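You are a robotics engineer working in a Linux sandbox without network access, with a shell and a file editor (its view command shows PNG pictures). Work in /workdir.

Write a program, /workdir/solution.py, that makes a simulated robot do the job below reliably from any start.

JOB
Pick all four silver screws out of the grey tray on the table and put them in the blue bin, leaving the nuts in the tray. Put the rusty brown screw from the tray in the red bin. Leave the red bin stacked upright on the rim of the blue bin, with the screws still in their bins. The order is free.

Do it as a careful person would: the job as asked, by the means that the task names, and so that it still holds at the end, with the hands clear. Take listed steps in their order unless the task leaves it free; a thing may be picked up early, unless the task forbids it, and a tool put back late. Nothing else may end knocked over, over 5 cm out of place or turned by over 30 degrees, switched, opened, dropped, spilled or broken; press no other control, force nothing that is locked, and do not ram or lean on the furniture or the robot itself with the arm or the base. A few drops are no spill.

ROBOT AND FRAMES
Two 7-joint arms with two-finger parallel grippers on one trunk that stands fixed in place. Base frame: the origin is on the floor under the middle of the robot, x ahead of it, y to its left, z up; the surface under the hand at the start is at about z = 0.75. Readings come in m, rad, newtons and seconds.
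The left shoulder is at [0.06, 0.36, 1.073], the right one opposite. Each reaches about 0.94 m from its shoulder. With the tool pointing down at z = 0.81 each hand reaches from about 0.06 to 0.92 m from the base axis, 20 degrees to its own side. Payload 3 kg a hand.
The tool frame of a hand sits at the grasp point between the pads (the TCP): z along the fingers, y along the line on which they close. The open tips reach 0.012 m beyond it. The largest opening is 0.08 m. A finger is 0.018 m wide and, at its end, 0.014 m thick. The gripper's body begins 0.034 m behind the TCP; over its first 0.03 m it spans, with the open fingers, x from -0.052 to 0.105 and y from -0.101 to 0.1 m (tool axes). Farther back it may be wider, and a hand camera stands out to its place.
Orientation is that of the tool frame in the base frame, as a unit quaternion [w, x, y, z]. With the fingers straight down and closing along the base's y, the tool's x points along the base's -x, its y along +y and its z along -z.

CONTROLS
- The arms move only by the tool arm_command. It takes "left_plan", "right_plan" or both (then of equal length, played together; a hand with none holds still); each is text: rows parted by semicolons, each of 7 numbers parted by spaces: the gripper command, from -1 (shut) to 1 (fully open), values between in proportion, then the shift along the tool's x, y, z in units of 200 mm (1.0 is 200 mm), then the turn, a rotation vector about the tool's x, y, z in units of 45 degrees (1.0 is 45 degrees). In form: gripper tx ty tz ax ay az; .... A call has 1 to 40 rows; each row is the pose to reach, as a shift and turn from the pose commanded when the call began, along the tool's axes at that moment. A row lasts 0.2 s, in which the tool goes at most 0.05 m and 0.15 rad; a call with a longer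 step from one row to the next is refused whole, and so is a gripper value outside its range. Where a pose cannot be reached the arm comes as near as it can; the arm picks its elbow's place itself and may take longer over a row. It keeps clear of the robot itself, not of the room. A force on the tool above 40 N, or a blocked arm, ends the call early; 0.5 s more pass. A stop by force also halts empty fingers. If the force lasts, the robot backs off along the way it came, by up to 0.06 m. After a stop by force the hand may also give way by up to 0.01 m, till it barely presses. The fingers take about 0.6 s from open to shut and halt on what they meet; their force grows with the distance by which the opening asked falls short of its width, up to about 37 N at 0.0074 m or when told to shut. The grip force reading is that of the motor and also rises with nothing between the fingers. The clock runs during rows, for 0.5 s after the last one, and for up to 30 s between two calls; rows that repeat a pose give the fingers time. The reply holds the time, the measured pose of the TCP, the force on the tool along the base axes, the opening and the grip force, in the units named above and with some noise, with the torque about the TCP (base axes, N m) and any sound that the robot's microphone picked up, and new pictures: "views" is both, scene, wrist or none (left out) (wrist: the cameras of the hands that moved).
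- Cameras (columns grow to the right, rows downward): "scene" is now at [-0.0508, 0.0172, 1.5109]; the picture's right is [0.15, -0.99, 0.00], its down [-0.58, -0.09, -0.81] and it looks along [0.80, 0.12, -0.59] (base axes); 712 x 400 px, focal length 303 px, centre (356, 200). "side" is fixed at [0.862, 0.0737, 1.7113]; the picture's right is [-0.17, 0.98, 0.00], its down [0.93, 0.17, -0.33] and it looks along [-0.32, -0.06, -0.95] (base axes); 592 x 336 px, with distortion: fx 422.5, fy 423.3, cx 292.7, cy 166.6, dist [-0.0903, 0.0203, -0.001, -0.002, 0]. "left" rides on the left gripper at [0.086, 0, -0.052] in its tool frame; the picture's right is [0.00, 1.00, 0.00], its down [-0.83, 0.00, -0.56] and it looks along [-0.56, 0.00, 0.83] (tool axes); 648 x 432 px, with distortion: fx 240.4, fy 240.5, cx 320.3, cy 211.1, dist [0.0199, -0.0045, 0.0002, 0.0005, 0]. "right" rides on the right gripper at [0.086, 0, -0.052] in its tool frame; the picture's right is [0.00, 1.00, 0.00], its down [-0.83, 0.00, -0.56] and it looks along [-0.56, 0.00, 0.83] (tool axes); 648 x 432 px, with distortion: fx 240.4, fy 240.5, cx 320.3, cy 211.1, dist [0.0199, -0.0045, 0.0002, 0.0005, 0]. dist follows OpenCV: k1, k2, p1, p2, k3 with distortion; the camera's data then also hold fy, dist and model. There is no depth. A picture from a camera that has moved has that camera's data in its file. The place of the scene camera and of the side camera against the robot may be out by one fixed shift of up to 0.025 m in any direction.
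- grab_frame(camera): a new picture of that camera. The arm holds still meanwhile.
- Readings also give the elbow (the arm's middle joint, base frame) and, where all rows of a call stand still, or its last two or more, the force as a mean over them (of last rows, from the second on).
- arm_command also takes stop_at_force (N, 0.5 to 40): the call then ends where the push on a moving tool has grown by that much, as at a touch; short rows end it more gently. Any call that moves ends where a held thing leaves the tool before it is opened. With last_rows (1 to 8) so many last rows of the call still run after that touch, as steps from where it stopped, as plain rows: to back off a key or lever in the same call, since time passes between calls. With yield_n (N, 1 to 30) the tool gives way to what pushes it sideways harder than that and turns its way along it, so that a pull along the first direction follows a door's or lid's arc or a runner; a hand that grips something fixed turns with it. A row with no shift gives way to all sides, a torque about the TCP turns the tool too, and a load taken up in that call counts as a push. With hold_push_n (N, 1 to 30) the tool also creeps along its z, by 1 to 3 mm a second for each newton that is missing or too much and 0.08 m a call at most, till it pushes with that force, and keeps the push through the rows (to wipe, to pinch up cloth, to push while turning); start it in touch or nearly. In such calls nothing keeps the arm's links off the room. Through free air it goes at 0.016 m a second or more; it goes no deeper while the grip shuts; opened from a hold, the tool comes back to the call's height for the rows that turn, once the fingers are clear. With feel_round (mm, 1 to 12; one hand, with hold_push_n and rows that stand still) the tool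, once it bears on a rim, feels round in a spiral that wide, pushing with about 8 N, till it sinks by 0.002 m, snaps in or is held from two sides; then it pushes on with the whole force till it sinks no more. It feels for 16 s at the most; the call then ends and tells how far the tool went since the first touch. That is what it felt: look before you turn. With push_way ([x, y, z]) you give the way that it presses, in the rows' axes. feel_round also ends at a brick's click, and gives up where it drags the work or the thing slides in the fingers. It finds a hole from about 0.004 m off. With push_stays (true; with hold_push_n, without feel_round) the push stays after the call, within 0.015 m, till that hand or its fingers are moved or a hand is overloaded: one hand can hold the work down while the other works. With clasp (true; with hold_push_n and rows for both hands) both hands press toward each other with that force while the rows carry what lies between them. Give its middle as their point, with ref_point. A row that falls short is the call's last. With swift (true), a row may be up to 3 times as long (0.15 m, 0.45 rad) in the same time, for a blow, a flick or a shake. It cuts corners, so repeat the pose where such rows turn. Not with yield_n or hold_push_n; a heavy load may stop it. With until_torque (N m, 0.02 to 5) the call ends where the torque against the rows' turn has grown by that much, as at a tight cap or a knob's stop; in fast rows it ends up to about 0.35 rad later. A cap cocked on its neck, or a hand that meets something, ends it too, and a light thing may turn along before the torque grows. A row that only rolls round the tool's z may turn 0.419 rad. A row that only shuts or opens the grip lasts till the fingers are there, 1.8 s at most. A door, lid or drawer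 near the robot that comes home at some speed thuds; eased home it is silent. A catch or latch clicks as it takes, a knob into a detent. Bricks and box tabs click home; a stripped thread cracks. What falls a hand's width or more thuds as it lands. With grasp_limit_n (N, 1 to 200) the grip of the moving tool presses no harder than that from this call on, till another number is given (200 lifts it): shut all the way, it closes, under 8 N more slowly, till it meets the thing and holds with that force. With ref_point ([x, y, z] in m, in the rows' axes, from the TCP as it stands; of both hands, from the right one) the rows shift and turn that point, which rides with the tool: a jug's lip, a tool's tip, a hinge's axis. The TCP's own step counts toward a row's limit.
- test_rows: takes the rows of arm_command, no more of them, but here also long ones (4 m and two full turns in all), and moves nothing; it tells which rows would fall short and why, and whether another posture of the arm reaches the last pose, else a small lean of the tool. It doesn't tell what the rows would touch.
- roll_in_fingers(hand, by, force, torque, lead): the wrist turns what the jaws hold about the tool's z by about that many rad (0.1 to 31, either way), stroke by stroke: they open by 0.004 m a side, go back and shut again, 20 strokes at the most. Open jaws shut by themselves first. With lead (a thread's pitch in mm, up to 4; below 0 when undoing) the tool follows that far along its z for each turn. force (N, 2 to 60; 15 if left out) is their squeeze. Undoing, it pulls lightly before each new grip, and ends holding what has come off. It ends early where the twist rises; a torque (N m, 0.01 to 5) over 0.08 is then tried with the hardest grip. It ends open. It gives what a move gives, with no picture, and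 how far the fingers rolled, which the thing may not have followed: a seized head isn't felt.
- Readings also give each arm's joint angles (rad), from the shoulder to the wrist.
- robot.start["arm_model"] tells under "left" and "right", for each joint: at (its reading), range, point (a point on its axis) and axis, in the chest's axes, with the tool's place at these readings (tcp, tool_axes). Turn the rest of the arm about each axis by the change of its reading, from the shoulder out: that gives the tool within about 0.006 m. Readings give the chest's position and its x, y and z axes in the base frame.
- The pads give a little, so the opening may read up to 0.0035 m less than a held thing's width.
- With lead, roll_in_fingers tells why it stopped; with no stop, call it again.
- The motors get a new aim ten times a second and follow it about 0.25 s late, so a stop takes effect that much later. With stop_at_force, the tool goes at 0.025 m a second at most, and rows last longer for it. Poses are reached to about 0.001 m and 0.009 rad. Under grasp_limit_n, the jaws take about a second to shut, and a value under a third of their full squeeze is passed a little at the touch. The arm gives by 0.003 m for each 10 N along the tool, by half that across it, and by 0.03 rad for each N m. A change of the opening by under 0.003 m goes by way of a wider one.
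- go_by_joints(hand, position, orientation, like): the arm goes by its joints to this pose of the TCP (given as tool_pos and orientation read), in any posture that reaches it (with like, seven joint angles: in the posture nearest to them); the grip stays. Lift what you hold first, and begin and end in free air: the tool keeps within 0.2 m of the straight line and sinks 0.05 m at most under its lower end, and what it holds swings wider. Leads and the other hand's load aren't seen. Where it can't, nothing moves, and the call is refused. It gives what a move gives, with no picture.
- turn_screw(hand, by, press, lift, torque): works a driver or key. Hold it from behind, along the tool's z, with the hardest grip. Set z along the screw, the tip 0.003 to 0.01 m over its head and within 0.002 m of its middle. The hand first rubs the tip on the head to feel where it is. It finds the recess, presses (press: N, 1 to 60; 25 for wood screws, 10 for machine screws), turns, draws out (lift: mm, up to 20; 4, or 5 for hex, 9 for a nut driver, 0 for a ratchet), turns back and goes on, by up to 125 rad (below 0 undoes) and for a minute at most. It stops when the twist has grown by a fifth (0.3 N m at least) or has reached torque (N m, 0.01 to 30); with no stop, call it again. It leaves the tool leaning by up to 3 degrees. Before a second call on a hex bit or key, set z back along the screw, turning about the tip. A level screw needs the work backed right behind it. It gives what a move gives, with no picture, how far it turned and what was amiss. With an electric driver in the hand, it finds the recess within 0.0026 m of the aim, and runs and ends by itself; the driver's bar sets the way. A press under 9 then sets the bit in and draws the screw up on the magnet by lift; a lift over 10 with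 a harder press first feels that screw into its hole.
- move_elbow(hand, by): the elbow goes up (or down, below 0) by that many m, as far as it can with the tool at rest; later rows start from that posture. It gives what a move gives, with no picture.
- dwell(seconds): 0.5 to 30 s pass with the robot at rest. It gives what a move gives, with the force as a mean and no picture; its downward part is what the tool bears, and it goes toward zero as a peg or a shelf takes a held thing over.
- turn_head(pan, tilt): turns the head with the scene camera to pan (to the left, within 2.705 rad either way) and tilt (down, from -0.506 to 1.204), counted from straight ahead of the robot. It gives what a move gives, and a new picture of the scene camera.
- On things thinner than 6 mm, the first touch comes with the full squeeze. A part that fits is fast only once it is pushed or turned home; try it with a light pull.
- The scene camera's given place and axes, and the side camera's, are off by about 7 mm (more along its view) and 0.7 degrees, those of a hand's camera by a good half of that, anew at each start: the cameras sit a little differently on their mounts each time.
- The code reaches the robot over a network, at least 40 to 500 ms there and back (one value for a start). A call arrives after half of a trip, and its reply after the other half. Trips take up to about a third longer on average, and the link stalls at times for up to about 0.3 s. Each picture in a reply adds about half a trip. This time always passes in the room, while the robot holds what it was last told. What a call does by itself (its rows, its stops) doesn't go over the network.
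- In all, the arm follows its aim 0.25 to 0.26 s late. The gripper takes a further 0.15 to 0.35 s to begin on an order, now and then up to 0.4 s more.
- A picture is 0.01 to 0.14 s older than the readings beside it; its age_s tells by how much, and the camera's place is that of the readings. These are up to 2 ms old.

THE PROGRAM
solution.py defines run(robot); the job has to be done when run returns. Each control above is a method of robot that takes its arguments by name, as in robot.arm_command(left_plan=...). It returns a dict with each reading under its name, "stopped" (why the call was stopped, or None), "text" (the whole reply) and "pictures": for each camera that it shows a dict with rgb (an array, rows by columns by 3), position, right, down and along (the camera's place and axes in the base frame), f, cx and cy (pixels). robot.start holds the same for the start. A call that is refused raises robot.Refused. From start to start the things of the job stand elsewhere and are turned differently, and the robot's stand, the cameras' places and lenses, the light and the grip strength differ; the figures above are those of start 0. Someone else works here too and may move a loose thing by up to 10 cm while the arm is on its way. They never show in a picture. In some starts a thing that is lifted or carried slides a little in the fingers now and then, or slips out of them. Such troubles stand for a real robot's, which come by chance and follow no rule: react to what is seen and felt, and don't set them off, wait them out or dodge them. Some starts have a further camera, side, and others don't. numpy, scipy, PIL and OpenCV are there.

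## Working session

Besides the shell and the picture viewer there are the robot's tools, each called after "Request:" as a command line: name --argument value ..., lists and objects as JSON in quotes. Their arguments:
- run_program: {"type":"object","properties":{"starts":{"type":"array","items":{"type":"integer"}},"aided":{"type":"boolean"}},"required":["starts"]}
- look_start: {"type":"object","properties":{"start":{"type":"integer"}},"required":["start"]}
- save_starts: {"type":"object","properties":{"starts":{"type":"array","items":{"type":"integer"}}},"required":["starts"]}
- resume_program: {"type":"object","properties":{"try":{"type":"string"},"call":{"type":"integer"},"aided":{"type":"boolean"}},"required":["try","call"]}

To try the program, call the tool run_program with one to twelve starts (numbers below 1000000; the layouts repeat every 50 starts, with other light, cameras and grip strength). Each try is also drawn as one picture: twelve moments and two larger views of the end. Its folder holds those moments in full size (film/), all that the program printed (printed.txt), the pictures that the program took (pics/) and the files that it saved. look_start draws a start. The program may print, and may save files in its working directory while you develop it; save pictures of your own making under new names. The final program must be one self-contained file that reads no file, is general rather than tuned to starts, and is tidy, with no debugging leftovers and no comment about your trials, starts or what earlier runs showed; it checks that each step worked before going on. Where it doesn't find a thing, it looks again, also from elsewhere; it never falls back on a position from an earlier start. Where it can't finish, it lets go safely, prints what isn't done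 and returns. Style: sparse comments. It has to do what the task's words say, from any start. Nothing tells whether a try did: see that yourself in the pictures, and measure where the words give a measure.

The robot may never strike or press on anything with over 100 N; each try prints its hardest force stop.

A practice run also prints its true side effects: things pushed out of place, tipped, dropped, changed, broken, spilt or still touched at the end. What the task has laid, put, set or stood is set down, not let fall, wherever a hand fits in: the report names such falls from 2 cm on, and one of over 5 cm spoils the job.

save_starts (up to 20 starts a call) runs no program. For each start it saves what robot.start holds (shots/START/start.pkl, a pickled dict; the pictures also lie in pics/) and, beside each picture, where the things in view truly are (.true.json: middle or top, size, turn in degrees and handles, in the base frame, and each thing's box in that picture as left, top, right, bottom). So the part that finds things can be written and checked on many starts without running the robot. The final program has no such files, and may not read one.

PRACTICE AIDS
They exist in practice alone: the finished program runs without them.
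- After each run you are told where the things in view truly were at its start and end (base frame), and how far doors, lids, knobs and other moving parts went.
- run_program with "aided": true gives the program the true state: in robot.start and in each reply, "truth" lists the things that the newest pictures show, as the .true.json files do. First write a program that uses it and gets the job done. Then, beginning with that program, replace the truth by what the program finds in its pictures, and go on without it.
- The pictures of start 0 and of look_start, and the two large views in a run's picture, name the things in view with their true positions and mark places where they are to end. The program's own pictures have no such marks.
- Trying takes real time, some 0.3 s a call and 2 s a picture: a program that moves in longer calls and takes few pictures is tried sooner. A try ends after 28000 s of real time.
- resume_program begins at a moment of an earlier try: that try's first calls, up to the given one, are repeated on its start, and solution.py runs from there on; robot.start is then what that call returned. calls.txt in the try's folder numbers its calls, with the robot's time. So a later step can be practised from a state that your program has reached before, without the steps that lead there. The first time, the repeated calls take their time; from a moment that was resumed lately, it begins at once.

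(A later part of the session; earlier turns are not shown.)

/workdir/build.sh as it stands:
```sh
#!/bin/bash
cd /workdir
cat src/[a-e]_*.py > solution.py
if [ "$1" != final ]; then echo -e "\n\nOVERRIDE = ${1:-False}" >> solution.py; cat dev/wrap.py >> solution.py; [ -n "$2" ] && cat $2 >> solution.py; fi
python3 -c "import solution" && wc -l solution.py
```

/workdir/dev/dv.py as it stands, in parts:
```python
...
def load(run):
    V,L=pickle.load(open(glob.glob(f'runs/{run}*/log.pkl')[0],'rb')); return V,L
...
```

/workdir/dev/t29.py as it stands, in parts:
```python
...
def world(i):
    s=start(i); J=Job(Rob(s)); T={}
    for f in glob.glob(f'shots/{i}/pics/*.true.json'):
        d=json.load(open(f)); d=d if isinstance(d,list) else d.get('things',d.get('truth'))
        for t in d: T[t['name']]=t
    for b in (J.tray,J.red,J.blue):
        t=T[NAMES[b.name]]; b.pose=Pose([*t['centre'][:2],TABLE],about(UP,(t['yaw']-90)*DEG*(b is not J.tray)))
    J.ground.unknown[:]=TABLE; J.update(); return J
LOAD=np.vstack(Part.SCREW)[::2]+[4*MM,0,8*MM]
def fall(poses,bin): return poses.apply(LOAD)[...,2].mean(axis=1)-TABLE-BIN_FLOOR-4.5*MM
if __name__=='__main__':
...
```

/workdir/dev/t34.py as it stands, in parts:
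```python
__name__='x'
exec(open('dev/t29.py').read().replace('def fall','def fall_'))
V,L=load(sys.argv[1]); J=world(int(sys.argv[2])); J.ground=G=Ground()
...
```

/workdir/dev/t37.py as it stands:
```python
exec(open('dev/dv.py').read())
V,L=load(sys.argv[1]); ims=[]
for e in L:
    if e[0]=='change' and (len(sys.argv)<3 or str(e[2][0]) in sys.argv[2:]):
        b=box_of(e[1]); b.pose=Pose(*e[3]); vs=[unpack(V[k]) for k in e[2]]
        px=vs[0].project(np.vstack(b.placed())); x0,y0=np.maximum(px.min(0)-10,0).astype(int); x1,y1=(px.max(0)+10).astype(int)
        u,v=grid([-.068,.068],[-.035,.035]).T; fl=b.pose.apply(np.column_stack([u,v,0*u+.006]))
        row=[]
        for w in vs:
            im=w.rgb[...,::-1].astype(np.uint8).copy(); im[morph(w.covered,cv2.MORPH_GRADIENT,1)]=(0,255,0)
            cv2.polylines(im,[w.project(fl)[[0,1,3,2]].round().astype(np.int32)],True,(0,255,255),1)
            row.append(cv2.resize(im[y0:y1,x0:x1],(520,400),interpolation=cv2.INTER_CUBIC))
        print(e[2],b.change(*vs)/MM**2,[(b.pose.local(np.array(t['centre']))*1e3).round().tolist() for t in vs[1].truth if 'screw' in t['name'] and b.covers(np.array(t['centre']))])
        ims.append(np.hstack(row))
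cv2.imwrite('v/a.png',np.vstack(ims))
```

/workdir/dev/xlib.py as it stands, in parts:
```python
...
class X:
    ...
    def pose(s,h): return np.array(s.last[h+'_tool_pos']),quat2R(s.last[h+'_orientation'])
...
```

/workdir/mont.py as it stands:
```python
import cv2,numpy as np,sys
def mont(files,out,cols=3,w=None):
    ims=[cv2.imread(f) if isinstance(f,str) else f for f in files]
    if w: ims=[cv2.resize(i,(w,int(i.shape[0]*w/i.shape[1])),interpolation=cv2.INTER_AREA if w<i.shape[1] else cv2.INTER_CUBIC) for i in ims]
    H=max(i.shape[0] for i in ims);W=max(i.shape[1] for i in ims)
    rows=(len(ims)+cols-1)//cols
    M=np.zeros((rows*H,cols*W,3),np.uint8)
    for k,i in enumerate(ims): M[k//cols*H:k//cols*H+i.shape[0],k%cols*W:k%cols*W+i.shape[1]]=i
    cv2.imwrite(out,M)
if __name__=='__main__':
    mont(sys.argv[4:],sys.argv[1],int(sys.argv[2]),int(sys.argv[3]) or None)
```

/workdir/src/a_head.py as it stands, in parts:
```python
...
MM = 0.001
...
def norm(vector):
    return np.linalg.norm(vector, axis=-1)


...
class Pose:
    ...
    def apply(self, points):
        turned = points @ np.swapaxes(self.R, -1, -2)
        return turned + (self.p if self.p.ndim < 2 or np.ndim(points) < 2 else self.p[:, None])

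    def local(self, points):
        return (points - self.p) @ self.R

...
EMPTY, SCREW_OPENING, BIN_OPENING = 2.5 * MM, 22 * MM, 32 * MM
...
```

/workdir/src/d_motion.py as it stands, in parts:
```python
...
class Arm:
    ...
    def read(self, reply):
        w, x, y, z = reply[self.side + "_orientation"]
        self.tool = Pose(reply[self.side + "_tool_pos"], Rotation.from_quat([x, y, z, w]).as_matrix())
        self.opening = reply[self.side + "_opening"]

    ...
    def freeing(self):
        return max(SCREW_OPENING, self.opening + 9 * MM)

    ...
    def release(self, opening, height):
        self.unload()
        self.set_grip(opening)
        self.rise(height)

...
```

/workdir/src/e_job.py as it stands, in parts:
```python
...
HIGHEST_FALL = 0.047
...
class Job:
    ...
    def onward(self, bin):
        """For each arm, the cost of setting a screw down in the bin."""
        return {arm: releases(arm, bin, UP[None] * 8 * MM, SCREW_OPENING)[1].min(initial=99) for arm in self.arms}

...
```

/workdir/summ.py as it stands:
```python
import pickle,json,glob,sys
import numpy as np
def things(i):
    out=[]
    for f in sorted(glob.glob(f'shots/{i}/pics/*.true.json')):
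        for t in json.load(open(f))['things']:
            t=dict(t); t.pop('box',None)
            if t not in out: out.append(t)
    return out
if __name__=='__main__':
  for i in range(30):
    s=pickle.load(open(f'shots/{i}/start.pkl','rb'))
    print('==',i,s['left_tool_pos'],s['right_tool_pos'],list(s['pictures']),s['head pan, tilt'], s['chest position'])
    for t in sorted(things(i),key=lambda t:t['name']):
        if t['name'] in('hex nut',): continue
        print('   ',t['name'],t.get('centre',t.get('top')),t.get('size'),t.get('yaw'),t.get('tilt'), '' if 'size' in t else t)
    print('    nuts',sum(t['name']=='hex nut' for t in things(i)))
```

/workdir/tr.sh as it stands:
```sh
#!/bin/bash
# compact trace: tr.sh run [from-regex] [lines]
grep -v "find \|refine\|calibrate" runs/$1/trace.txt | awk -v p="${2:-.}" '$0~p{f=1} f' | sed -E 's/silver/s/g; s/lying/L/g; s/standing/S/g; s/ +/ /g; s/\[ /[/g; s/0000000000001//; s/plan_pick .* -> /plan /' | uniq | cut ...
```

Request:
run_program --starts '[15,166,17,18,19,103]' --aided true

```text
start 15: the program ran to its end; ended at 517 s after 277 calls; force stops 0; side effects: none; picture: runs/030_start15/film.png
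truly, at the start (base frame, m): button head screw middle [0.678, 0.01, 0.826], turned -90.0 degrees; blue parts bin middle [0.779, 0.315, 0.787], turned -96.0 degrees; button head screw middle [0.666, -0.11, 0.819], turned -90.0 degrees; button head screw middle [0.738, -0.11, 0.826], turned -90.0 degrees; button head screw middle [0.786, -0.11, 0.819], turned -90.0 degrees; rusty screw middle [0.666, -0.05, 0.819], turned -90.0 degrees; red parts bin middle [0.292, 0.094, 0.787], turned 178.0 degrees; blue bin's stacking rim top [0.78, 0.315, 0.819], turned -96.0 degrees; hex nut middle [0.763, -0.037, 0.817], turned -71.0 degrees; grey tray middle [0.728, -0.05, 0.809], turned -90.0 degrees; hex nut middle [0.78, -0.035, 0.817], turned -48.0 degrees; hex nut middle [0.754, -0.018, 0.817], turned -105.0 degrees; foam insert middle [0.728, -0.05, 0.784], turned -90.0 degrees; hex nut middle [0.785, -0.024, 0.817], turned -85.0 degrees; hex nut middle [0.805, -0.009, 0.82], turned -139.0 degrees; hex nut middle [0.776, 0.007, 0.817], turned -62.0 degrees
truly, at the end (base frame, m): blue parts bin middle [0.78, 0.319, 0.787], turned -97.0 degrees; red parts bin middle [0.778, 0.319, 0.857], turned -96.0 degrees; blue bin's stacking rim top [0.781, 0.319, 0.819], turned -97.0 degrees; gauge lifting knob middle [0.55, -0.815, 0.919], slid to -0.0 (shut 0.0, open 0.025); scale power key middle [0.522, -0.549, 0.784], slid to -0.0 (shut 0.0, open 0.002); scale tare key middle [0.522, -0.585, 0.784], slid to -0.0 (shut 0.0, open 0.002); scale part dial middle [0.531, -0.692, 0.793], turned to -45.0 degrees (shut -45.0, open 45.0); counting scale middle [0.62, -0.62, 0.782], turned -90.0 degrees; pick-up magnet middle [0.63, 0.56, 0.783], turned -90.0 degrees
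truly, parts that move: gauge lifting knob slides from 0 (shut) to 25 (open) mm: -0 at the start, -0 to -0 on the way, -0 at the end; scale power key slides from 0 (shut) to 2 (open) mm: -0 at the start, -0 to -0 on the way, -0 at the end; scale tare key slides from 0 (shut) to 2 (open) mm: -0 at the start, -0 to -0 on the way, -0 at the end; scale part dial turns from -45 (shut) to 45 (open) degrees: -45 at the start, -45 to -45 on the way, -45 at the end; top right small parts cabinet drawer slides from 0 (shut) to 125 (open) mm: 0 at the start, 0 to 0 on the way, 0 at the end; middle right small parts cabinet drawer slides from 0 (shut) to 125 (open) mm: 0 at the start, 0 to 0 on the way, 0 at the end; top third small parts cabinet drawer slides from 0 (shut) to 125 (open) mm: 0 at the start, 0 to 0 on the way, 0 at the end; bottom right small parts cabinet drawer slides from 0 (shut) to 125 (open) mm: 0 at the start, 0 to 0 on the way, 0 at the end
check [-0.3 -0.1 -0.5 -0.  -0.2  0.6] 0
cpu 26 views 50

start 166: the program ran to its end; ended at 613 s after 307 calls; force stops 0; side effects: none; picture: runs/030_start166/film.png
truly, at the start (base frame, m): button head screw middle [0.7, -0.116, 0.826], turned -90.0 degrees; blue parts bin middle [0.669, 0.161, 0.787], turned -144.0 degrees; button head screw middle [0.688, -0.236, 0.819], turned -90.0 degrees; button head screw middle [0.76, -0.236, 0.826], turned -90.0 degrees; button head screw middle [0.808, -0.236, 0.819], turned -90.0 degrees; rusty screw middle [0.688, -0.176, 0.819], turned -90.0 degrees; red parts bin middle [0.334, -0.164, 0.787], turned 113.0 degrees; blue bin's stacking rim top [0.67, 0.16, 0.819], turned -144.0 degrees; scale power key middle [0.472, -0.599, 0.784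], slid to -0.0 (shut 0.0, open 0.002); hex nut middle [0.805, -0.104, 0.817], turned -39.0 degrees; hex nut middle [0.798, -0.119, 0.817], turned -62.0 degrees; scale tare key middle [0.472, -0.635, 0.784], slid to -0.0 (shut 0.0, open 0.002)
truly, at the end (base frame, m): blue parts bin middle [0.673, 0.163, 0.787], turned -144.0 degrees; button head screw middle [0.661, 0.179, 0.757], turned -127.0 degrees; rusty screw middle [0.647, 0.179, 0.827], turned -95.0 degrees; red parts bin middle [0.671, 0.165, 0.857], turned -144.0 degrees; blue bin's stacking rim top [0.673, 0.162, 0.819], turned -144.0 degrees; scale power key middle [0.472, -0.599, 0.784], slid to -0.0 (shut 0.0, open 0.002); scale tare key middle [0.472, -0.635, 0.784], slid to -0.0 (shut 0.0, open 0.002); gauge lifting knob middle [0.5, -0.865, 0.919], slid to -0.0 (shut 0.0, open 0.025); scale part dial middle [0.481, -0.742, 0.793], turned to -45.0 degrees (shut -45.0, open 45.0); counting scale middle [0.57, -0.67, 0.782], turned -90.0 degrees; pick-up magnet middle [0.58, 0.51, 0.783], turned -90.0 degrees; tapped test plate middle [0.56, 0.69, 0.76], turned -90.0 degrees
truly, parts that move: scale power key slides from 0 (shut) to 2 (open) mm: -0 at the start, -0 to -0 on the way, -0 at the end; scale tare key slides from 0 (shut) to 2 (open) mm: -0 at the start, -0 to -0 on the way, -0 at the end; gauge lifting knob slides from 0 (shut) to 25 (open) mm: -0 at the start, -0 to -0 on the way, -0 at the end; scale part dial turns from -45 (shut) to 45 (open) degrees: -45 at the start, -45 to -45 on the way, -45 at the end; gauge power key slides from 0 (shut) to 2 (open) mm: -0 at the start, -0 to -0 on the way, -0 at the end; middle right small parts cabinet drawer slides from 0 (shut) to 125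 (open) mm: 0 at the start, 0 to 0 on the way, 0 at the end; top right small parts cabinet drawer slides from 0 (shut) to 125 (open) mm: 0 at the start, 0 to 0 on the way, 0 at the end; bottom right small parts cabinet drawer slides from 0 (shut) to 125 (open) mm: 0 at the start, 0 to 0 on the way, 0 at the end
check [ 0.  -0.2 -0.2  0.1  0.1  0.1] 0
cpu 37 views 57

start 17: the program ran to its end; ended at 475 s after 295 calls; force stops 0; side effects: button head screw was let fall 4 cm into its place; picture: runs/030_start17/film.png
truly, at the start (base frame, m): button head screw middle [0.745, -0.04, 0.826], turned -90.0 degrees; blue parts bin middle [0.583, 0.16, 0.787], turned -157.0 degrees; button head screw middle [0.733, -0.16, 0.819], turned -90.0 degrees; button head screw middle [0.805, -0.16, 0.826], turned -90.0 degrees; button head screw middle [0.853, -0.16, 0.819], turned -90.0 degrees; rusty screw middle [0.733, -0.1, 0.819], turned -90.0 degrees; red parts bin middle [0.324, -0.019, 0.787], turned 174.0 degrees; blue bin's stacking rim top [0.583, 0.159, 0.819], turned -157.0 degrees; grey tray middle [0.795, -0.1, 0.809], turned -90.0 degrees; foam insert middle [0.795, -0.1, 0.784], turned -90.0 degrees; hex nut middle [0.83, -0.087, 0.817], turned -71.0 degrees; hex nut middle [0.821, -0.068, 0.817], turned -105.0 degrees; hex nut middle [0.847, -0.085, 0.817], turned -48.0 degrees; hex nut middle [0.852, -0.074, 0.817], turned -85.0 degrees; top right small parts cabinet drawer middle [0.893, 0.496, 0.944], slid to 0.0 (shut 0.0, open 0.125); hex nut middle [0.843, -0.043, 0.817], turned -62.0 degrees
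truly, at the end (base frame, m): blue parts bin middle [0.587, 0.162, 0.787], turned -157.0 degrees; button head screw middle [0.586, 0.173, 0.757], turned 76.0 degrees; button head screw middle [0.596, 0.192, 0.757], turned 85.0 degrees; rusty screw middle [0.587, 0.178, 0.827], turned -73.0 degrees; red parts bin middle [0.586, 0.164, 0.857], turned -157.0 degrees; blue bin's stacking rim top [0.587, 0.161, 0.819], turned -157.0 degrees; scale power key middle [0.472, -0.599, 0.784], slid to -0.0 (shut 0.0, open 0.002); scale tare key middle [0.472, -0.635, 0.784], slid to -0.0 (shut 0.0, open 0.002); gauge lifting knob middle [0.5, -0.865, 0.919], slid to -0.0 (shut 0.0, open 0.025); scale part dial middle [0.481, -0.742, 0.793], turned to -45.0 degrees (shut -45.0, open 45.0); counting scale middle [0.57, -0.67, 0.782], turned -90.0 degrees; pick-up magnet middle [0.58, 0.51, 0.783], turned -90.0 degrees; tapped test plate middle [0.56, 0.69, 0.76], turned -90.0 degrees
truly, parts that move: top right small parts cabinet drawer slides from 0 (shut) to 125 (open) mm: 0 at the start, 0 to 0 on the way, 0 at the end; scale power key slides from 0 (shut) to 2 (open) mm: -0 at the start, -0 to -0 on the way, -0 at the end; scale tare key slides from 0 (shut) to 2 (open) mm: -0 at the start, -0 to -0 on the way, -0 at the end; gauge lifting knob slides from 0 (shut) to 25 (open) mm: -0 at the start, -0 to -0 on the way, -0 at the end; scale part dial turns from -45 (shut) to 45 (open) degrees: -45 at the start, -45 to -45 on the way, -45 at the end; middle right small parts cabinet drawer slides from 0 (shut) to 125 (open) mm: 0 at the start, 0 to 0 on the way, 0 at the end; bottom right small parts cabinet drawer slides from 0 (shut) to 125 (open) mm: 0 at the start,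 0 to 0 on the way, 0 at the end
the fingers did not close on a screw|check [-0.6  0.3 -0.6 -0.  -0.   0. ] 0
cpu 30 views 53

start 18: the program ran to its end; ended at 653 s after 381 calls; force stops 0; side effects: none; picture: runs/030_start18/film.png
truly, at the start (base frame, m): button head screw middle [0.75, -0.091, 0.826], turned -90.0 degrees; blue parts bin middle [0.678, 0.267, 0.787], turned 173.0 degrees; button head screw middle [0.738, -0.211, 0.819], turned -90.0 degrees; button head screw middle [0.81, -0.211, 0.826], turned -90.0 degrees; button head screw middle [0.858, -0.211, 0.819], turned -90.0 degrees; rusty screw middle [0.738, -0.151, 0.819], turned -90.0 degrees; red parts bin middle [0.351, -0.022, 0.787], turned 93.0 degrees; blue bin's stacking rim top [0.678, 0.266, 0.819], turned 173.0 degrees; scale power key middle [0.522, -0.499, 0.784], slid to -0.0 (shut 0.0, open 0.002); scale tare key middle [0.522, -0.535, 0.784], slid to -0.0 (shut 0.0, open 0.002)
truly, at the end (base frame, m): blue parts bin middle [0.682, 0.266, 0.787], turned 173.0 degrees; button head screw middle [0.694, 0.29, 0.757], turned -124.0 degrees; rusty screw middle [0.687, 0.304, 0.827], turned -126.0 degrees; red parts bin middle [0.683, 0.269, 0.857], turned 173.0 degrees; blue bin's stacking rim top [0.682, 0.265, 0.819], turned 173.0 degrees; gauge lifting knob middle [0.55, -0.765, 0.919], slid to -0.0 (shut 0.0, open 0.025); scale tare key middle [0.522, -0.535, 0.784], slid to -0.0 (shut 0.0, open 0.002); scale part dial middle [0.531, -0.642, 0.793], turned to -45.0 degrees (shut -45.0, open 45.0); scale power key middle [0.522, -0.499, 0.784], slid to -0.0 (shut 0.0, open 0.002); counting scale middle [0.62, -0.57, 0.782], turned -90.0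 degrees; thickness gauge middle [0.575, -0.765, 0.842], turned -90.0 degrees; pick-up magnet middle [0.63, 0.61, 0.783], turned -90.0 degrees
truly, parts that move: scale power key slides from 0 (shut) to 2 (open) mm: -0 at the start, -0 to -0 on the way, -0 at the end; scale tare key slides from 0 (shut) to 2 (open) mm: -0 at the start, -0 to -0 on the way, -0 at the end; gauge lifting knob slides from 0 (shut) to 25 (open) mm: -0 at the start, -0 to -0 on the way, -0 at the end; scale part dial turns from -45 (shut) to 45 (open) degrees: -45 at the start, -45 to -45 on the way, -45 at the end; top right small parts cabinet drawer slides from 0 (shut) to 125 (open) mm: 0 at the start, 0 to 0 on the way, 0 at the end; middle right small parts cabinet drawer slides from 0 (shut) to 125 (open) mm: 0 at the start, 0 to 0 on the way, 0 at the end; bottom right small parts cabinet drawer slides from 0 (shut) to 125 (open) mm: 0 at the start, 0 to 0 on the way, 0 at the end
check [ 0.6 -0.2  0.2  0.1 -0.3 -0.1] 0
cpu 33 views 62

start 19: the program ran to its end; ended at 720 s after 373 calls; force stops 0; side effects: none; picture: runs/030_start19/film.png
truly, at the start (base frame, m): button head screw middle [0.7, -0.16, 0.826], turned -90.0 degrees; blue parts bin middle [0.804, 0.136, 0.787], turned -154.0 degrees; button head screw middle [0.688, -0.28, 0.819], turned -90.0 degrees; button head screw middle [0.76, -0.28, 0.826], turned -90.0 degrees; button head screw middle [0.808, -0.28, 0.819], turned -90.0 degrees; rusty screw middle [0.688, -0.22, 0.819], turned -90.0 degrees; red parts bin middle [0.573, 0.029, 0.787], turned 80.0 degrees; blue bin's stacking rim top [0.804, 0.135, 0.819], turned -154.0 degrees; scale power key middle [0.472, -0.549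, 0.784], slid to -0.0 (shut 0.0, open 0.002); scale tare key middle [0.472, -0.585, 0.784], slid to -0.0 (shut 0.0, open 0.002); counting scale middle [0.57, -0.62, 0.782], turned -90.0 degrees; grey tray middle [0.75, -0.22, 0.809], turned -90.0 degrees; foam insert middle [0.75, -0.22, 0.784], turned -90.0 degrees; hex nut middle [0.785, -0.207, 0.817], turned -71.0 degrees; hex nut middle [0.776, -0.188, 0.817], turned -105.0 degrees
truly, at the end (base frame, m): blue parts bin middle [0.8, 0.134, 0.787], turned -154.0 degrees; red parts bin middle [0.798, 0.137, 0.857], turned -154.0 degrees; blue bin's stacking rim top [0.8, 0.133, 0.819], turned -154.0 degrees; gauge lifting knob middle [0.5, -0.815, 0.919], slid to -0.0 (shut 0.0, open 0.025); scale power key middle [0.472, -0.549, 0.784], slid to -0.0 (shut 0.0, open 0.002); scale tare key middle [0.472, -0.585, 0.784], slid to -0.0 (shut 0.0, open 0.002); gauge power key middle [0.486, -0.815, 0.886], slid to -0.0 (shut 0.0, open 0.002); scale part dial middle [0.481, -0.692, 0.793], turned to -45.0 degrees (shut -45.0, open 45.0); counting scale middle [0.57, -0.62, 0.782], turned -90.0 degrees; pick-up magnet middle [0.58, 0.56, 0.783], turned -90.0 degrees; thickness gauge middle [0.525, -0.815, 0.842], turned -90.0 degrees; tapped test plate middle [0.56, 0.74, 0.76], turned -90.0 degrees
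truly, parts that move: scale power key slides from 0 (shut) to 2 (open) mm: -0 at the start, -0 to -0 on the way, -0 at the end; scale tare key slides from 0 (shut) to 2 (open) mm: -0 at the start, -0 to -0 on the way, -0 at the end; gauge lifting knob slides from 0 (shut) to 25 (open) mm: -0 at the start, -0 to -0 on the way, -0 at the end; scale part dial turns from -45 (shut) to 45 (open) degrees: -45 at the start, -45 to -45 on the way, -45 at the end; top right small parts cabinet drawer slides from 0 (shut) to 125 (open) mm: 0 at the start, 0 to 0 on the way, 0 at the end; middle right small parts cabinet drawer slides from 0 (shut) to 125 (open) mm: 0 at the start, 0 to 0 on the way, 0 at the end; top third small parts cabinet drawer slides from 0 (shut) to 125 (open) mm: 0 at the start, 0 to 0 on the way, 0 at the end; bottom right small parts cabinet drawer slides from 0 (shut) to 125 (open) mm: 0 at the start, 0 to 0 on the way, 0 at the end
check [ 1.4  0.4 -0.1  0.  -0.3  0.2] 0
cpu 31 views 62

start 103: the program ran to its end; ended at 748 s after 383 calls; force stops 0; side effects: none; picture: runs/030_start103/film.png
truly, at the start (base frame, m): button head screw middle [0.781, -0.04, 0.826], turned -90.0 degrees; blue parts bin middle [0.858, 0.184, 0.787], turned -28.0 degrees; button head screw middle [0.769, -0.16, 0.819], turned -90.0 degrees; button head screw middle [0.841, -0.16, 0.826], turned -90.0 degrees; button head screw middle [0.889, -0.16, 0.819], turned -90.0 degrees; rusty screw middle [0.769, -0.1, 0.819], turned -90.0 degrees; red parts bin middle [0.656, 0.265, 0.787], turned 99.0 degrees; blue bin's stacking rim top [0.859, 0.185, 0.819], turned -28.0 degrees; pick-up magnet middle [0.63, 0.51, 0.783], turned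 -90.0 degrees; grey tray middle [0.831, -0.1, 0.809], turned -90.0 degrees
truly, at the end (base frame, m): button head screw middle [0.851, 0.143, 0.757], turned 83.0 degrees; blue parts bin middle [0.856, 0.185, 0.787], turned -28.0 degrees; button head screw middle [0.856, 0.171, 0.757], turned -156.0 degrees; button head screw middle [0.858, 0.157, 0.757], turned 37.0 degrees; rusty screw middle [0.865, 0.154, 0.827], turned 54.0 degrees; red parts bin middle [0.855, 0.184, 0.857], turned -28.0 degrees; blue bin's stacking rim top [0.856, 0.186, 0.819], turned -28.0 degrees; scale power key middle [0.522, -0.599, 0.784], slid to -0.0 (shut 0.0, open 0.002); scale tare key middle [0.522, -0.635, 0.784], slid to -0.0 (shut 0.0, open 0.002); scale part dial middle [0.531, -0.742, 0.793], turned to -45.0 degrees (shut -45.0, open 45.0); counting scale middle [0.62, -0.67, 0.782], turned -90.0 degrees; pick-up magnet middle [0.63, 0.51, 0.783], turned -90.0 degrees; tapped test plate middle [0.61, 0.69, 0.76], turned -90.0 degrees
truly, parts that move: scale power key slides from 0 (shut) to 2 (open) mm: -0 at the start, -0 to -0 on the way, -0 at the end; scale tare key slides from 0 (shut) to 2 (open) mm: -0 at the start, -0 to -0 on the way, -0 at the end; gauge lifting knob slides from 0 (shut) to 25 (open) mm: -0 at the start, -0 to -0 on the way, -0 at the end; scale part dial turns from -45 (shut) to 45 (open) degrees: -45 at the start, -45 to -45 on the way, -45 at the end; top right small parts cabinet drawer slides from 0 (shut) to 125 (open) mm: 0 at the start, 0 to 0 on the way, 0 at the end; middle right small parts cabinet drawer slides from 0 (shut) to 125 (open) mm: 0 at the start, 0 to 0 on the way, 0 at the end; top third small parts cabinet drawer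 slides from 0 (shut) to 125 (open) mm: 0 at the start, 0 to 0 on the way, 0 at the end; bottom right small parts cabinet drawer slides from 0 (shut) to 125 (open) mm: 0 at the start, 0 to 0 on the way, 0 at the end
the fingers did not close on a screw|check [-0.7  0.1 -0.6  0.5 -0.1 -0.1] 0
cpu 31 views 65
```

```bash
cd /workdir; ./tr.sh 030_start17 "survey" 60 190 | grep -v "learn_tilt\|set_grip left (0.0000, 7\|set_grip right (0.0000, 7"; ./tr.sh 030_start103 . 200 | grep -B9 -A8 "did not close"
```

```text
[53s] survey (s)
 scan (v9, v10, v11) nuts 9 | L/rusty/0@[0.733 -0.1 ]:0.87 err 0.6 | S/s/0@[0.804 -0.16 ]:0.86 err 0.7 | S/s/0@[0.744 -0.04 ]:0.81 err 0.7 | L/s/0@[0.853 -0.16 ]:0.78 err 0.6 | L/s/0@[0.732 
[87s] pick (L/s/0@[0.853 -0.16 ]:0.78)
 plan (right, hold(open 0.016, along -0.004))
 scan (v12, v13) nuts 0 | S/s/0@[0.804 -0.161]:0.84 err 1.1 | L/s/0@[0.853 -0.16 ]:0.75 err 0.6
 plan (right, hold(open 0.016, along -0.004))
 scan (v14) nuts 0 | L/s/0@[0.855 -0.161]:0.79 err 2.5
 feel right ([0.8519 -0.1593 0.8273] yaw 180.0 p/r 12.0/-7.3) -> True at [0.8517 -0.1592 0.8307] yaw -179.8 p/r 12.0/-7.2 F [0.5, -0.4, 0.4]
 set_grip right (0, 7) -> 0.0101
 set_grip right (0) -> 0.0099
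 set_grip right (0.0160) -> 0.0158
the fingers did not close on a screw
[119s] pick (L/s/0@[0.732 -0.161]:0.75)
 plan (right, hold(open 0.016, along -0.004))
 scan (v15, v16) nuts 0 | L/s/0@[0.732 -0.159]:0.80 err 2.0 | L/rusty/0@[0.732 -0.101]:0.56 err 2.6
 plan (right, hold(open 0.016, along -0.004))
 scan (v17) nuts 0 | L/s/0@[0.735 -0.159]:0.80 err 1.6
 feel right ([0.7283 -0.1576 0.8252] yaw 180.0 p/r -0.0/-6.0) -> True at [0.7289 -0.1576 0.8286] yaw 180.0 p/r -0.1/-5.8 F [-1.4, -0.3, -0.2]
 set_grip right (0, 7) -> 0.005
 set_grip right (0) -> 0.005
[142s] deposit (right, blue bin)
 feel right ([0.5718 0.1792 0.7778] yaw -157.2 p/r 10.0/-7.9, 3) -> False at [0.5718 0.1801 0.7771] yaw -157.3 p/r 10.1/-8.0 F [0.4, 0.0, -0.8]
 set_grip right (0.0220) -> 0.0222
 change (v18, v20) 75
[162s] pick (S/s/0@[0.804 -0.16 ]:0.86)
 plan (right, hold(open 0.022, along -0.008))
 scan (v21, v22) nuts 0 | S/s/0@[0.804 -0.16 ]:0.85 err 0.7 | L/s/0@[0.853 -0.161]:0.74 err 0.6
 plan (right, hold(open 0.022, along -0.008))
 scan (v23) nuts 0 | S/s/0@[0.805 -0.16 ]:0.90 err 0.3
 feel right ([0.8049 -0.1597 0.8357] yaw -75.0 p/r -0.0/-1.5) -> False at [0.8052 -0.16 0.8353] yaw -75.0 p/r 0.1/-1.6 F [0.0, 0.1, -0.5]
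 set_grip right (0, 7) -> 0.0056
 set_grip right (0) -> 0.0056
[189s] deposit (right, blue bin)
 feel right ([0.5613 0.1901 0.783 ] yaw -157.2 p/r -0.0/-0.0, 3) -> False at [0.5616 0.1901 0.782 ] yaw -157.4 p/r -0.1/0.0 F [-0.9, 0.2, 0.3]
 set_grip right (0.0220) -> 0.0214
 change (v24, v26) 315
[215s] pick (S/s/0@[0.744 -0.04 ]:0.81)
 plan (right, hold(open 0.022, along -0.008))
 scan (v27, v28) nuts 0 | L/rusty/0@[0.733 -0.099]:0.90 err 0.9 | S/s/0@[0.745 -0.041]:0.83 err 0.9
 plan (right, hold(open 0.022, along -0.008))
 scan (v29) nuts 0 | S/s/0@[0.745 -0.041]:0.90 err 0.9
 feel right ([0.7454 -0.0412 0.8357] yaw -165.0 p/r -0.0/1.5) -> False at [0.7455 -0.0411 0.8358] yaw -165.1 p/r -0.1/1.6 F [0.0, 0.3, -0.9]
 set_grip right (0, 7) -> 0.0055
 set_grip right (0) -> 0.0049
[240s] deposit (right, blue bin)
 feel right ([0.5609 0.1901 0.783 ] yaw -157.3 p/r -0.0/-0.0, 3) -> True at [0.5614 0.1906 0.7979] yaw -157.3 p/r -0.3/-0.2 F [0.2, 0.0, 2.0]
 set_grip right (0.0220) -> 0.022
 change (v30, v32) 107
[259s] pick (L/s/0@[0.853 -0.16 ]:0.75)
 plan (right, hold(open 0.019, along 0.00900))
 scan (v33, v34) nuts 0 | L/s/0@[0.853 -0.16 ]:0.75 err 1.3
 plan (right, hold(open 0.019, along 0.00900))
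 scan (v35) nuts 0 | L/s/0@[0.855 -0.162]:0.83 err 2.5
 feel right ([0.8644 -0.1599 0.8285] yaw 180.0 p/r 17.0/-8.6) -> True at [0.8641 -0.1594 0.8318] yaw -179.9 p/r 16.7/-8.7 F [0.2, -0.1, 0.7]
 set_grip right (0, 7) -> 0.0107
 set_grip right (0) -> 0.01
[287s] deposit (right, blue bin)
 feel right ([0.5722 0.1792 0.7778] yaw -157.2 p/r 10.0/-7.9, 3) -> True at [0.5715 0.1799 0.8163] yaw -157.2 p/r 9.8/-7.6 F [0.0, 0.4, 1.2]
 set_grip right (0.0220) -> 0.0222
[562s] pick (L/rusty/0@[0.77 -0.1 ]:0.86)
 plan (left, hold(open 0.016, along -0.004))
 scan (v48, v49) nuts 0 | L/rusty/0@[0.769 -0.1 ]:0.91 err 0.7
 plan (left, hold(open 0.016, along -0.004))
 scan (v50) nuts 0 | L/rusty/0@[0.769 -0.1 ]:0.92 err 0.7
 feel left ([0.7666 -0.1 0.8255] yaw -0.0 p/r -22.0/0.0) -> True at [0.7675 -0.1004 0.8291] yaw 0.1 p/r -21.9/0.1 F [0.2, -1.0, -0.3]
 set_grip left (0, 7) -> 0.01
 set_grip left (0) -> 0.0097
 set_grip left (0.0160) -> 0.0154
the fingers did not close on a screw
[596s] pick (L/rusty/0@[0.769 -0.1 ]:0.91)
 plan (left, hold(open 0.019, along 0.00900))
 scan (v51, v52) nuts 0 | L/rusty/350@[0.77 -0.099]:0.91 err 0.7
 plan (left, hold(open 0.019, along 0.00900))
 scan (v53) nuts 0 | L/rusty/350@[0.77 -0.099]:0.92 err 0.7
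 feel left ([0.7804 -0.1001 0.8266] yaw 170.0 p/r 22.0/-2.8) -> True at [0.7796 -0.1007 0.8302] yaw 169.9 p/r 22.0/-2.6 F [0.0, 0.3, 0.3]
 set_grip left (0, 7) -> 0.0103
 set_grip left (0) -> 0.0098
```

```bash
cd /workdir; ./tr.sh 030_start17 "287s" 8; cat > dev/t38.py <<'E'
exec(open('dev/dv.py').read())
V,L=load(sys.argv[1]); z=float(sys.argv[2])
M=[e for e in L if e[0]=='move']
for i,e in enumerate(M):
    if abs(e[3][2]-z)<.0002:
        for q in M[i-3:i+2]: print(q[1],q[3],q[7],q[8],q[9][:150].replace('\n',' '))
        break
E
python3 dev/t38.py 030_start17 0.8163; python3 dev/t37.py 030_start17 30 36; grep "refine blue" runs/030_start17/trace.txt
```

```text
[287s] deposit (right, blue bin)
 feel right ([0.5722 0.1792 0.7778] yaw -157.2 p/r 10.0/-7.9, 3) -> True at [0.5715 0.1799 0.8163] yaw -157.2 p/r 9.8/-7.6 F [0.0, 0.4, 1.2]
 set_grip right (0.0220) -> 0.0222
 change (v36, v38) 577
[307s] pick (L/rusty/0@[0.733 -0.1 ]:0.87)
 plan (right, hold(open 0.016, along -0.004))
 scan (v39, v40) nuts 0 | L/rusty/0@[0.733 -0.1 ]:0.90 err 0.9
 plan (right, hold(open 0.016, along -0.004))
183 [0.6269, 0.1577, 0.9384] 0.01 [0.5, 0.1, 0.8] 
187 [0.5724, 0.1792, 0.8625] 0.01 [-0.6, 0.7, -0.4] 
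189 [0.5725, 0.1795, 0.8389] 0.01 [-0.2, 0.0, 1.3] 
190 [0.5717, 0.1794, 0.8163] 0.01 [-0.9, 0.0, -0.1] 
191 [0.5715, 0.1799, 0.8163] 0.01 [0.0, 0.4, 1.2] 
[30, 32] 107.0 [[37.0, 8.0, 39.0], [13.0, -4.0, 7.0], [37.0, 8.0, 15.0]]
[36, 38] 577.0 [[32.0, 31.0, 7.0], [10.0, -5.0, 7.0], [37.0, 11.0, 8.0], [25.0, -21.0, 7.0]]
    refine blue bin (v19) step [ 0.9044  0.144   0.      0.      0.     -0.5018] share 0.90
    refine blue bin (v25) step [-0.1093 -0.2716  0.      0.      0.     -0.1985] share 0.94
    refine blue bin (v31) step [ 0.7496  0.0276  0.      0.      0.     -2.5629] share 0.91
    refine blue bin (v37) step [ 0.195  -0.414   0.      0.      0.     -0.7103] share 0.88
    refine blue bin (v51, v52) step [-0.4837 -1.0251  0.      0.      0.      2.1083] share 0.98
```

View /workdir/v/a.png

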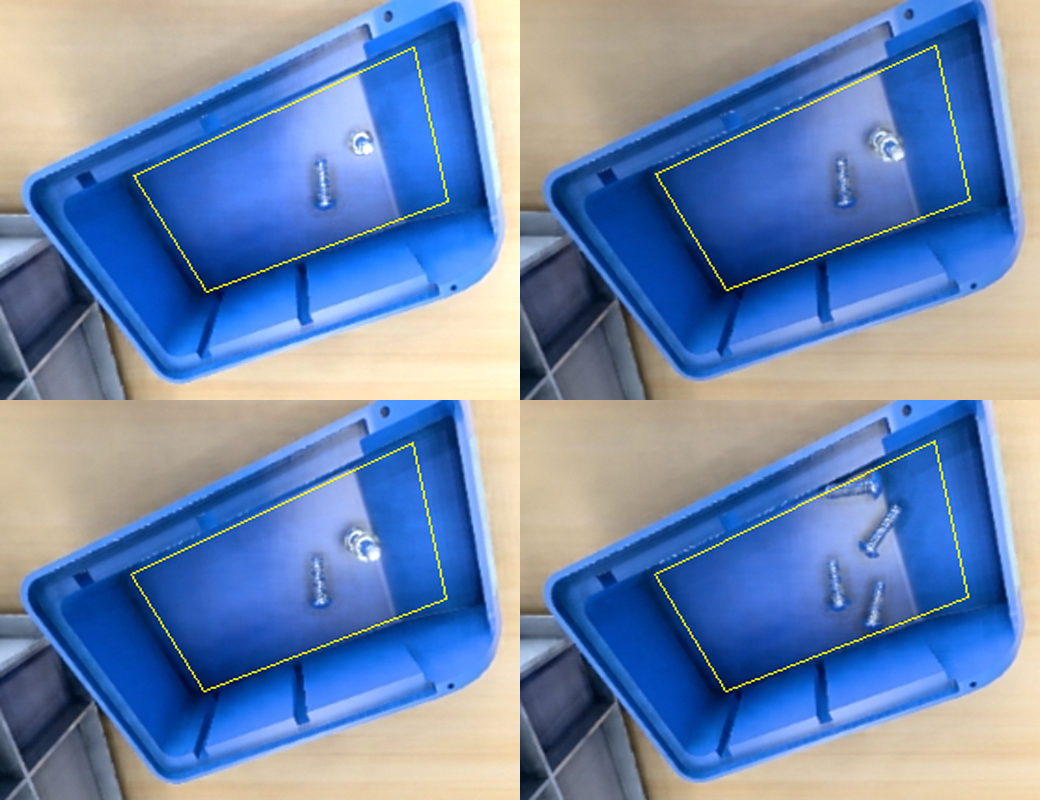

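```bash
cd /workdir; python3 - <<'E'
import sys; sys.path.insert(0,'dev'); from sub import sub
sub('b','''        self.colour, self.name = colour, colour + " bin"
''','''        self.colour, self.name, self.taken = colour, colour + " bin", []
''')
sub('e','''    return poses, np.where(height < HIGHEST_FALL - 2 * MM, cost, np.inf)
''','''    cost += sum(4 * np.exp(-(norm(landing(poses, load, bin) - spot) / (8 * MM)) ** 2) for spot in bin.taken)
    return poses, np.where(height < HIGHEST_FALL - 2 * MM, cost, np.inf)
''')
sub('e','''def releases(arm, bin, load, opening):
    """Poses that bring the load as near the bin's floor as the hand can go."""
''','''def landing(poses, load, bin):
    return bin.pose.local(poses.apply(load).mean(axis=-2))[..., :2]


def releases(arm, bin, load, opening):
    """Poses that bring the load as near the bin's floor as the hand can go, beside the screws already there."""
''')
sub('e','''        arm.release(arm.freeing(), 0.07)

    def deposit''','''        bin.taken.append(landing(arm.tool, arm.load, bin))
        arm.release(arm.freeing(), 0.07)

    def deposit''')
E
cat > dev/t39.py <<'E'
__name__='x'
exec(open('dev/t29.py').read().replace('def fall','def fall_'))
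for i in (17,15,14,3,5):
    J=world(i); bin=J.blue; out=[]
    arm=min(J.arms,key=lambda a:J.onward(bin)[a])
    for k in range(4):
        poses,cost=releases(arm,bin,LOAD,SCREW_OPENING); p=poses[cost.argmin()]
        bin.taken.append(landing(p,LOAD,bin)); out.append(((bin.taken[-1]*1e3).round().tolist(),round(fall(p,LOAD,bin)*1e3),round(cost.min(),1)))
    print(i,out)
E
python3 dev/t39.py | sed 's/np.float64//g'; ./build.sh final
```

```text
17 [([21.0, 10.0], 11, (0.5)), ([36.0, 2.0], 17, (2.2)), ([36.0, 17.0], 17, (2.4)), ([21.0, 2.0], 12, (2.5))]
15 [([21.0, -10.0], 11, (0.8)), ([21.0, 10.0], 11, (1.6)), ([36.0, -2.0], 17, (2.6)), ([36.0, -17.0], 18, (2.7))]
14 [([-37.0, 1.0], 33, (8.9)), ([-33.0, -10.0], 33, (9.6)), ([-30.0, -18.0], 33, (11.1)), ([-10.0, -1.0], 37, (11.4))]
3 [([21.0, -10.0], 11, (0.7)), ([36.0, -10.0], 16, (2.4)), ([21.0, -2.0], 12, (2.9)), ([-4.0, -10.0], 20, (3.7))]
5 [([21.0, -10.0], 11, (0.8)), ([21.0, 10.0], 11, (1.1)), ([36.0, -2.0], 16, (2.5)), ([36.0, -17.0], 18, (2.7))]
1399 solution.py
```

```bash
cd /workdir; ./build.sh False
```

```text
1572 solution.py
```

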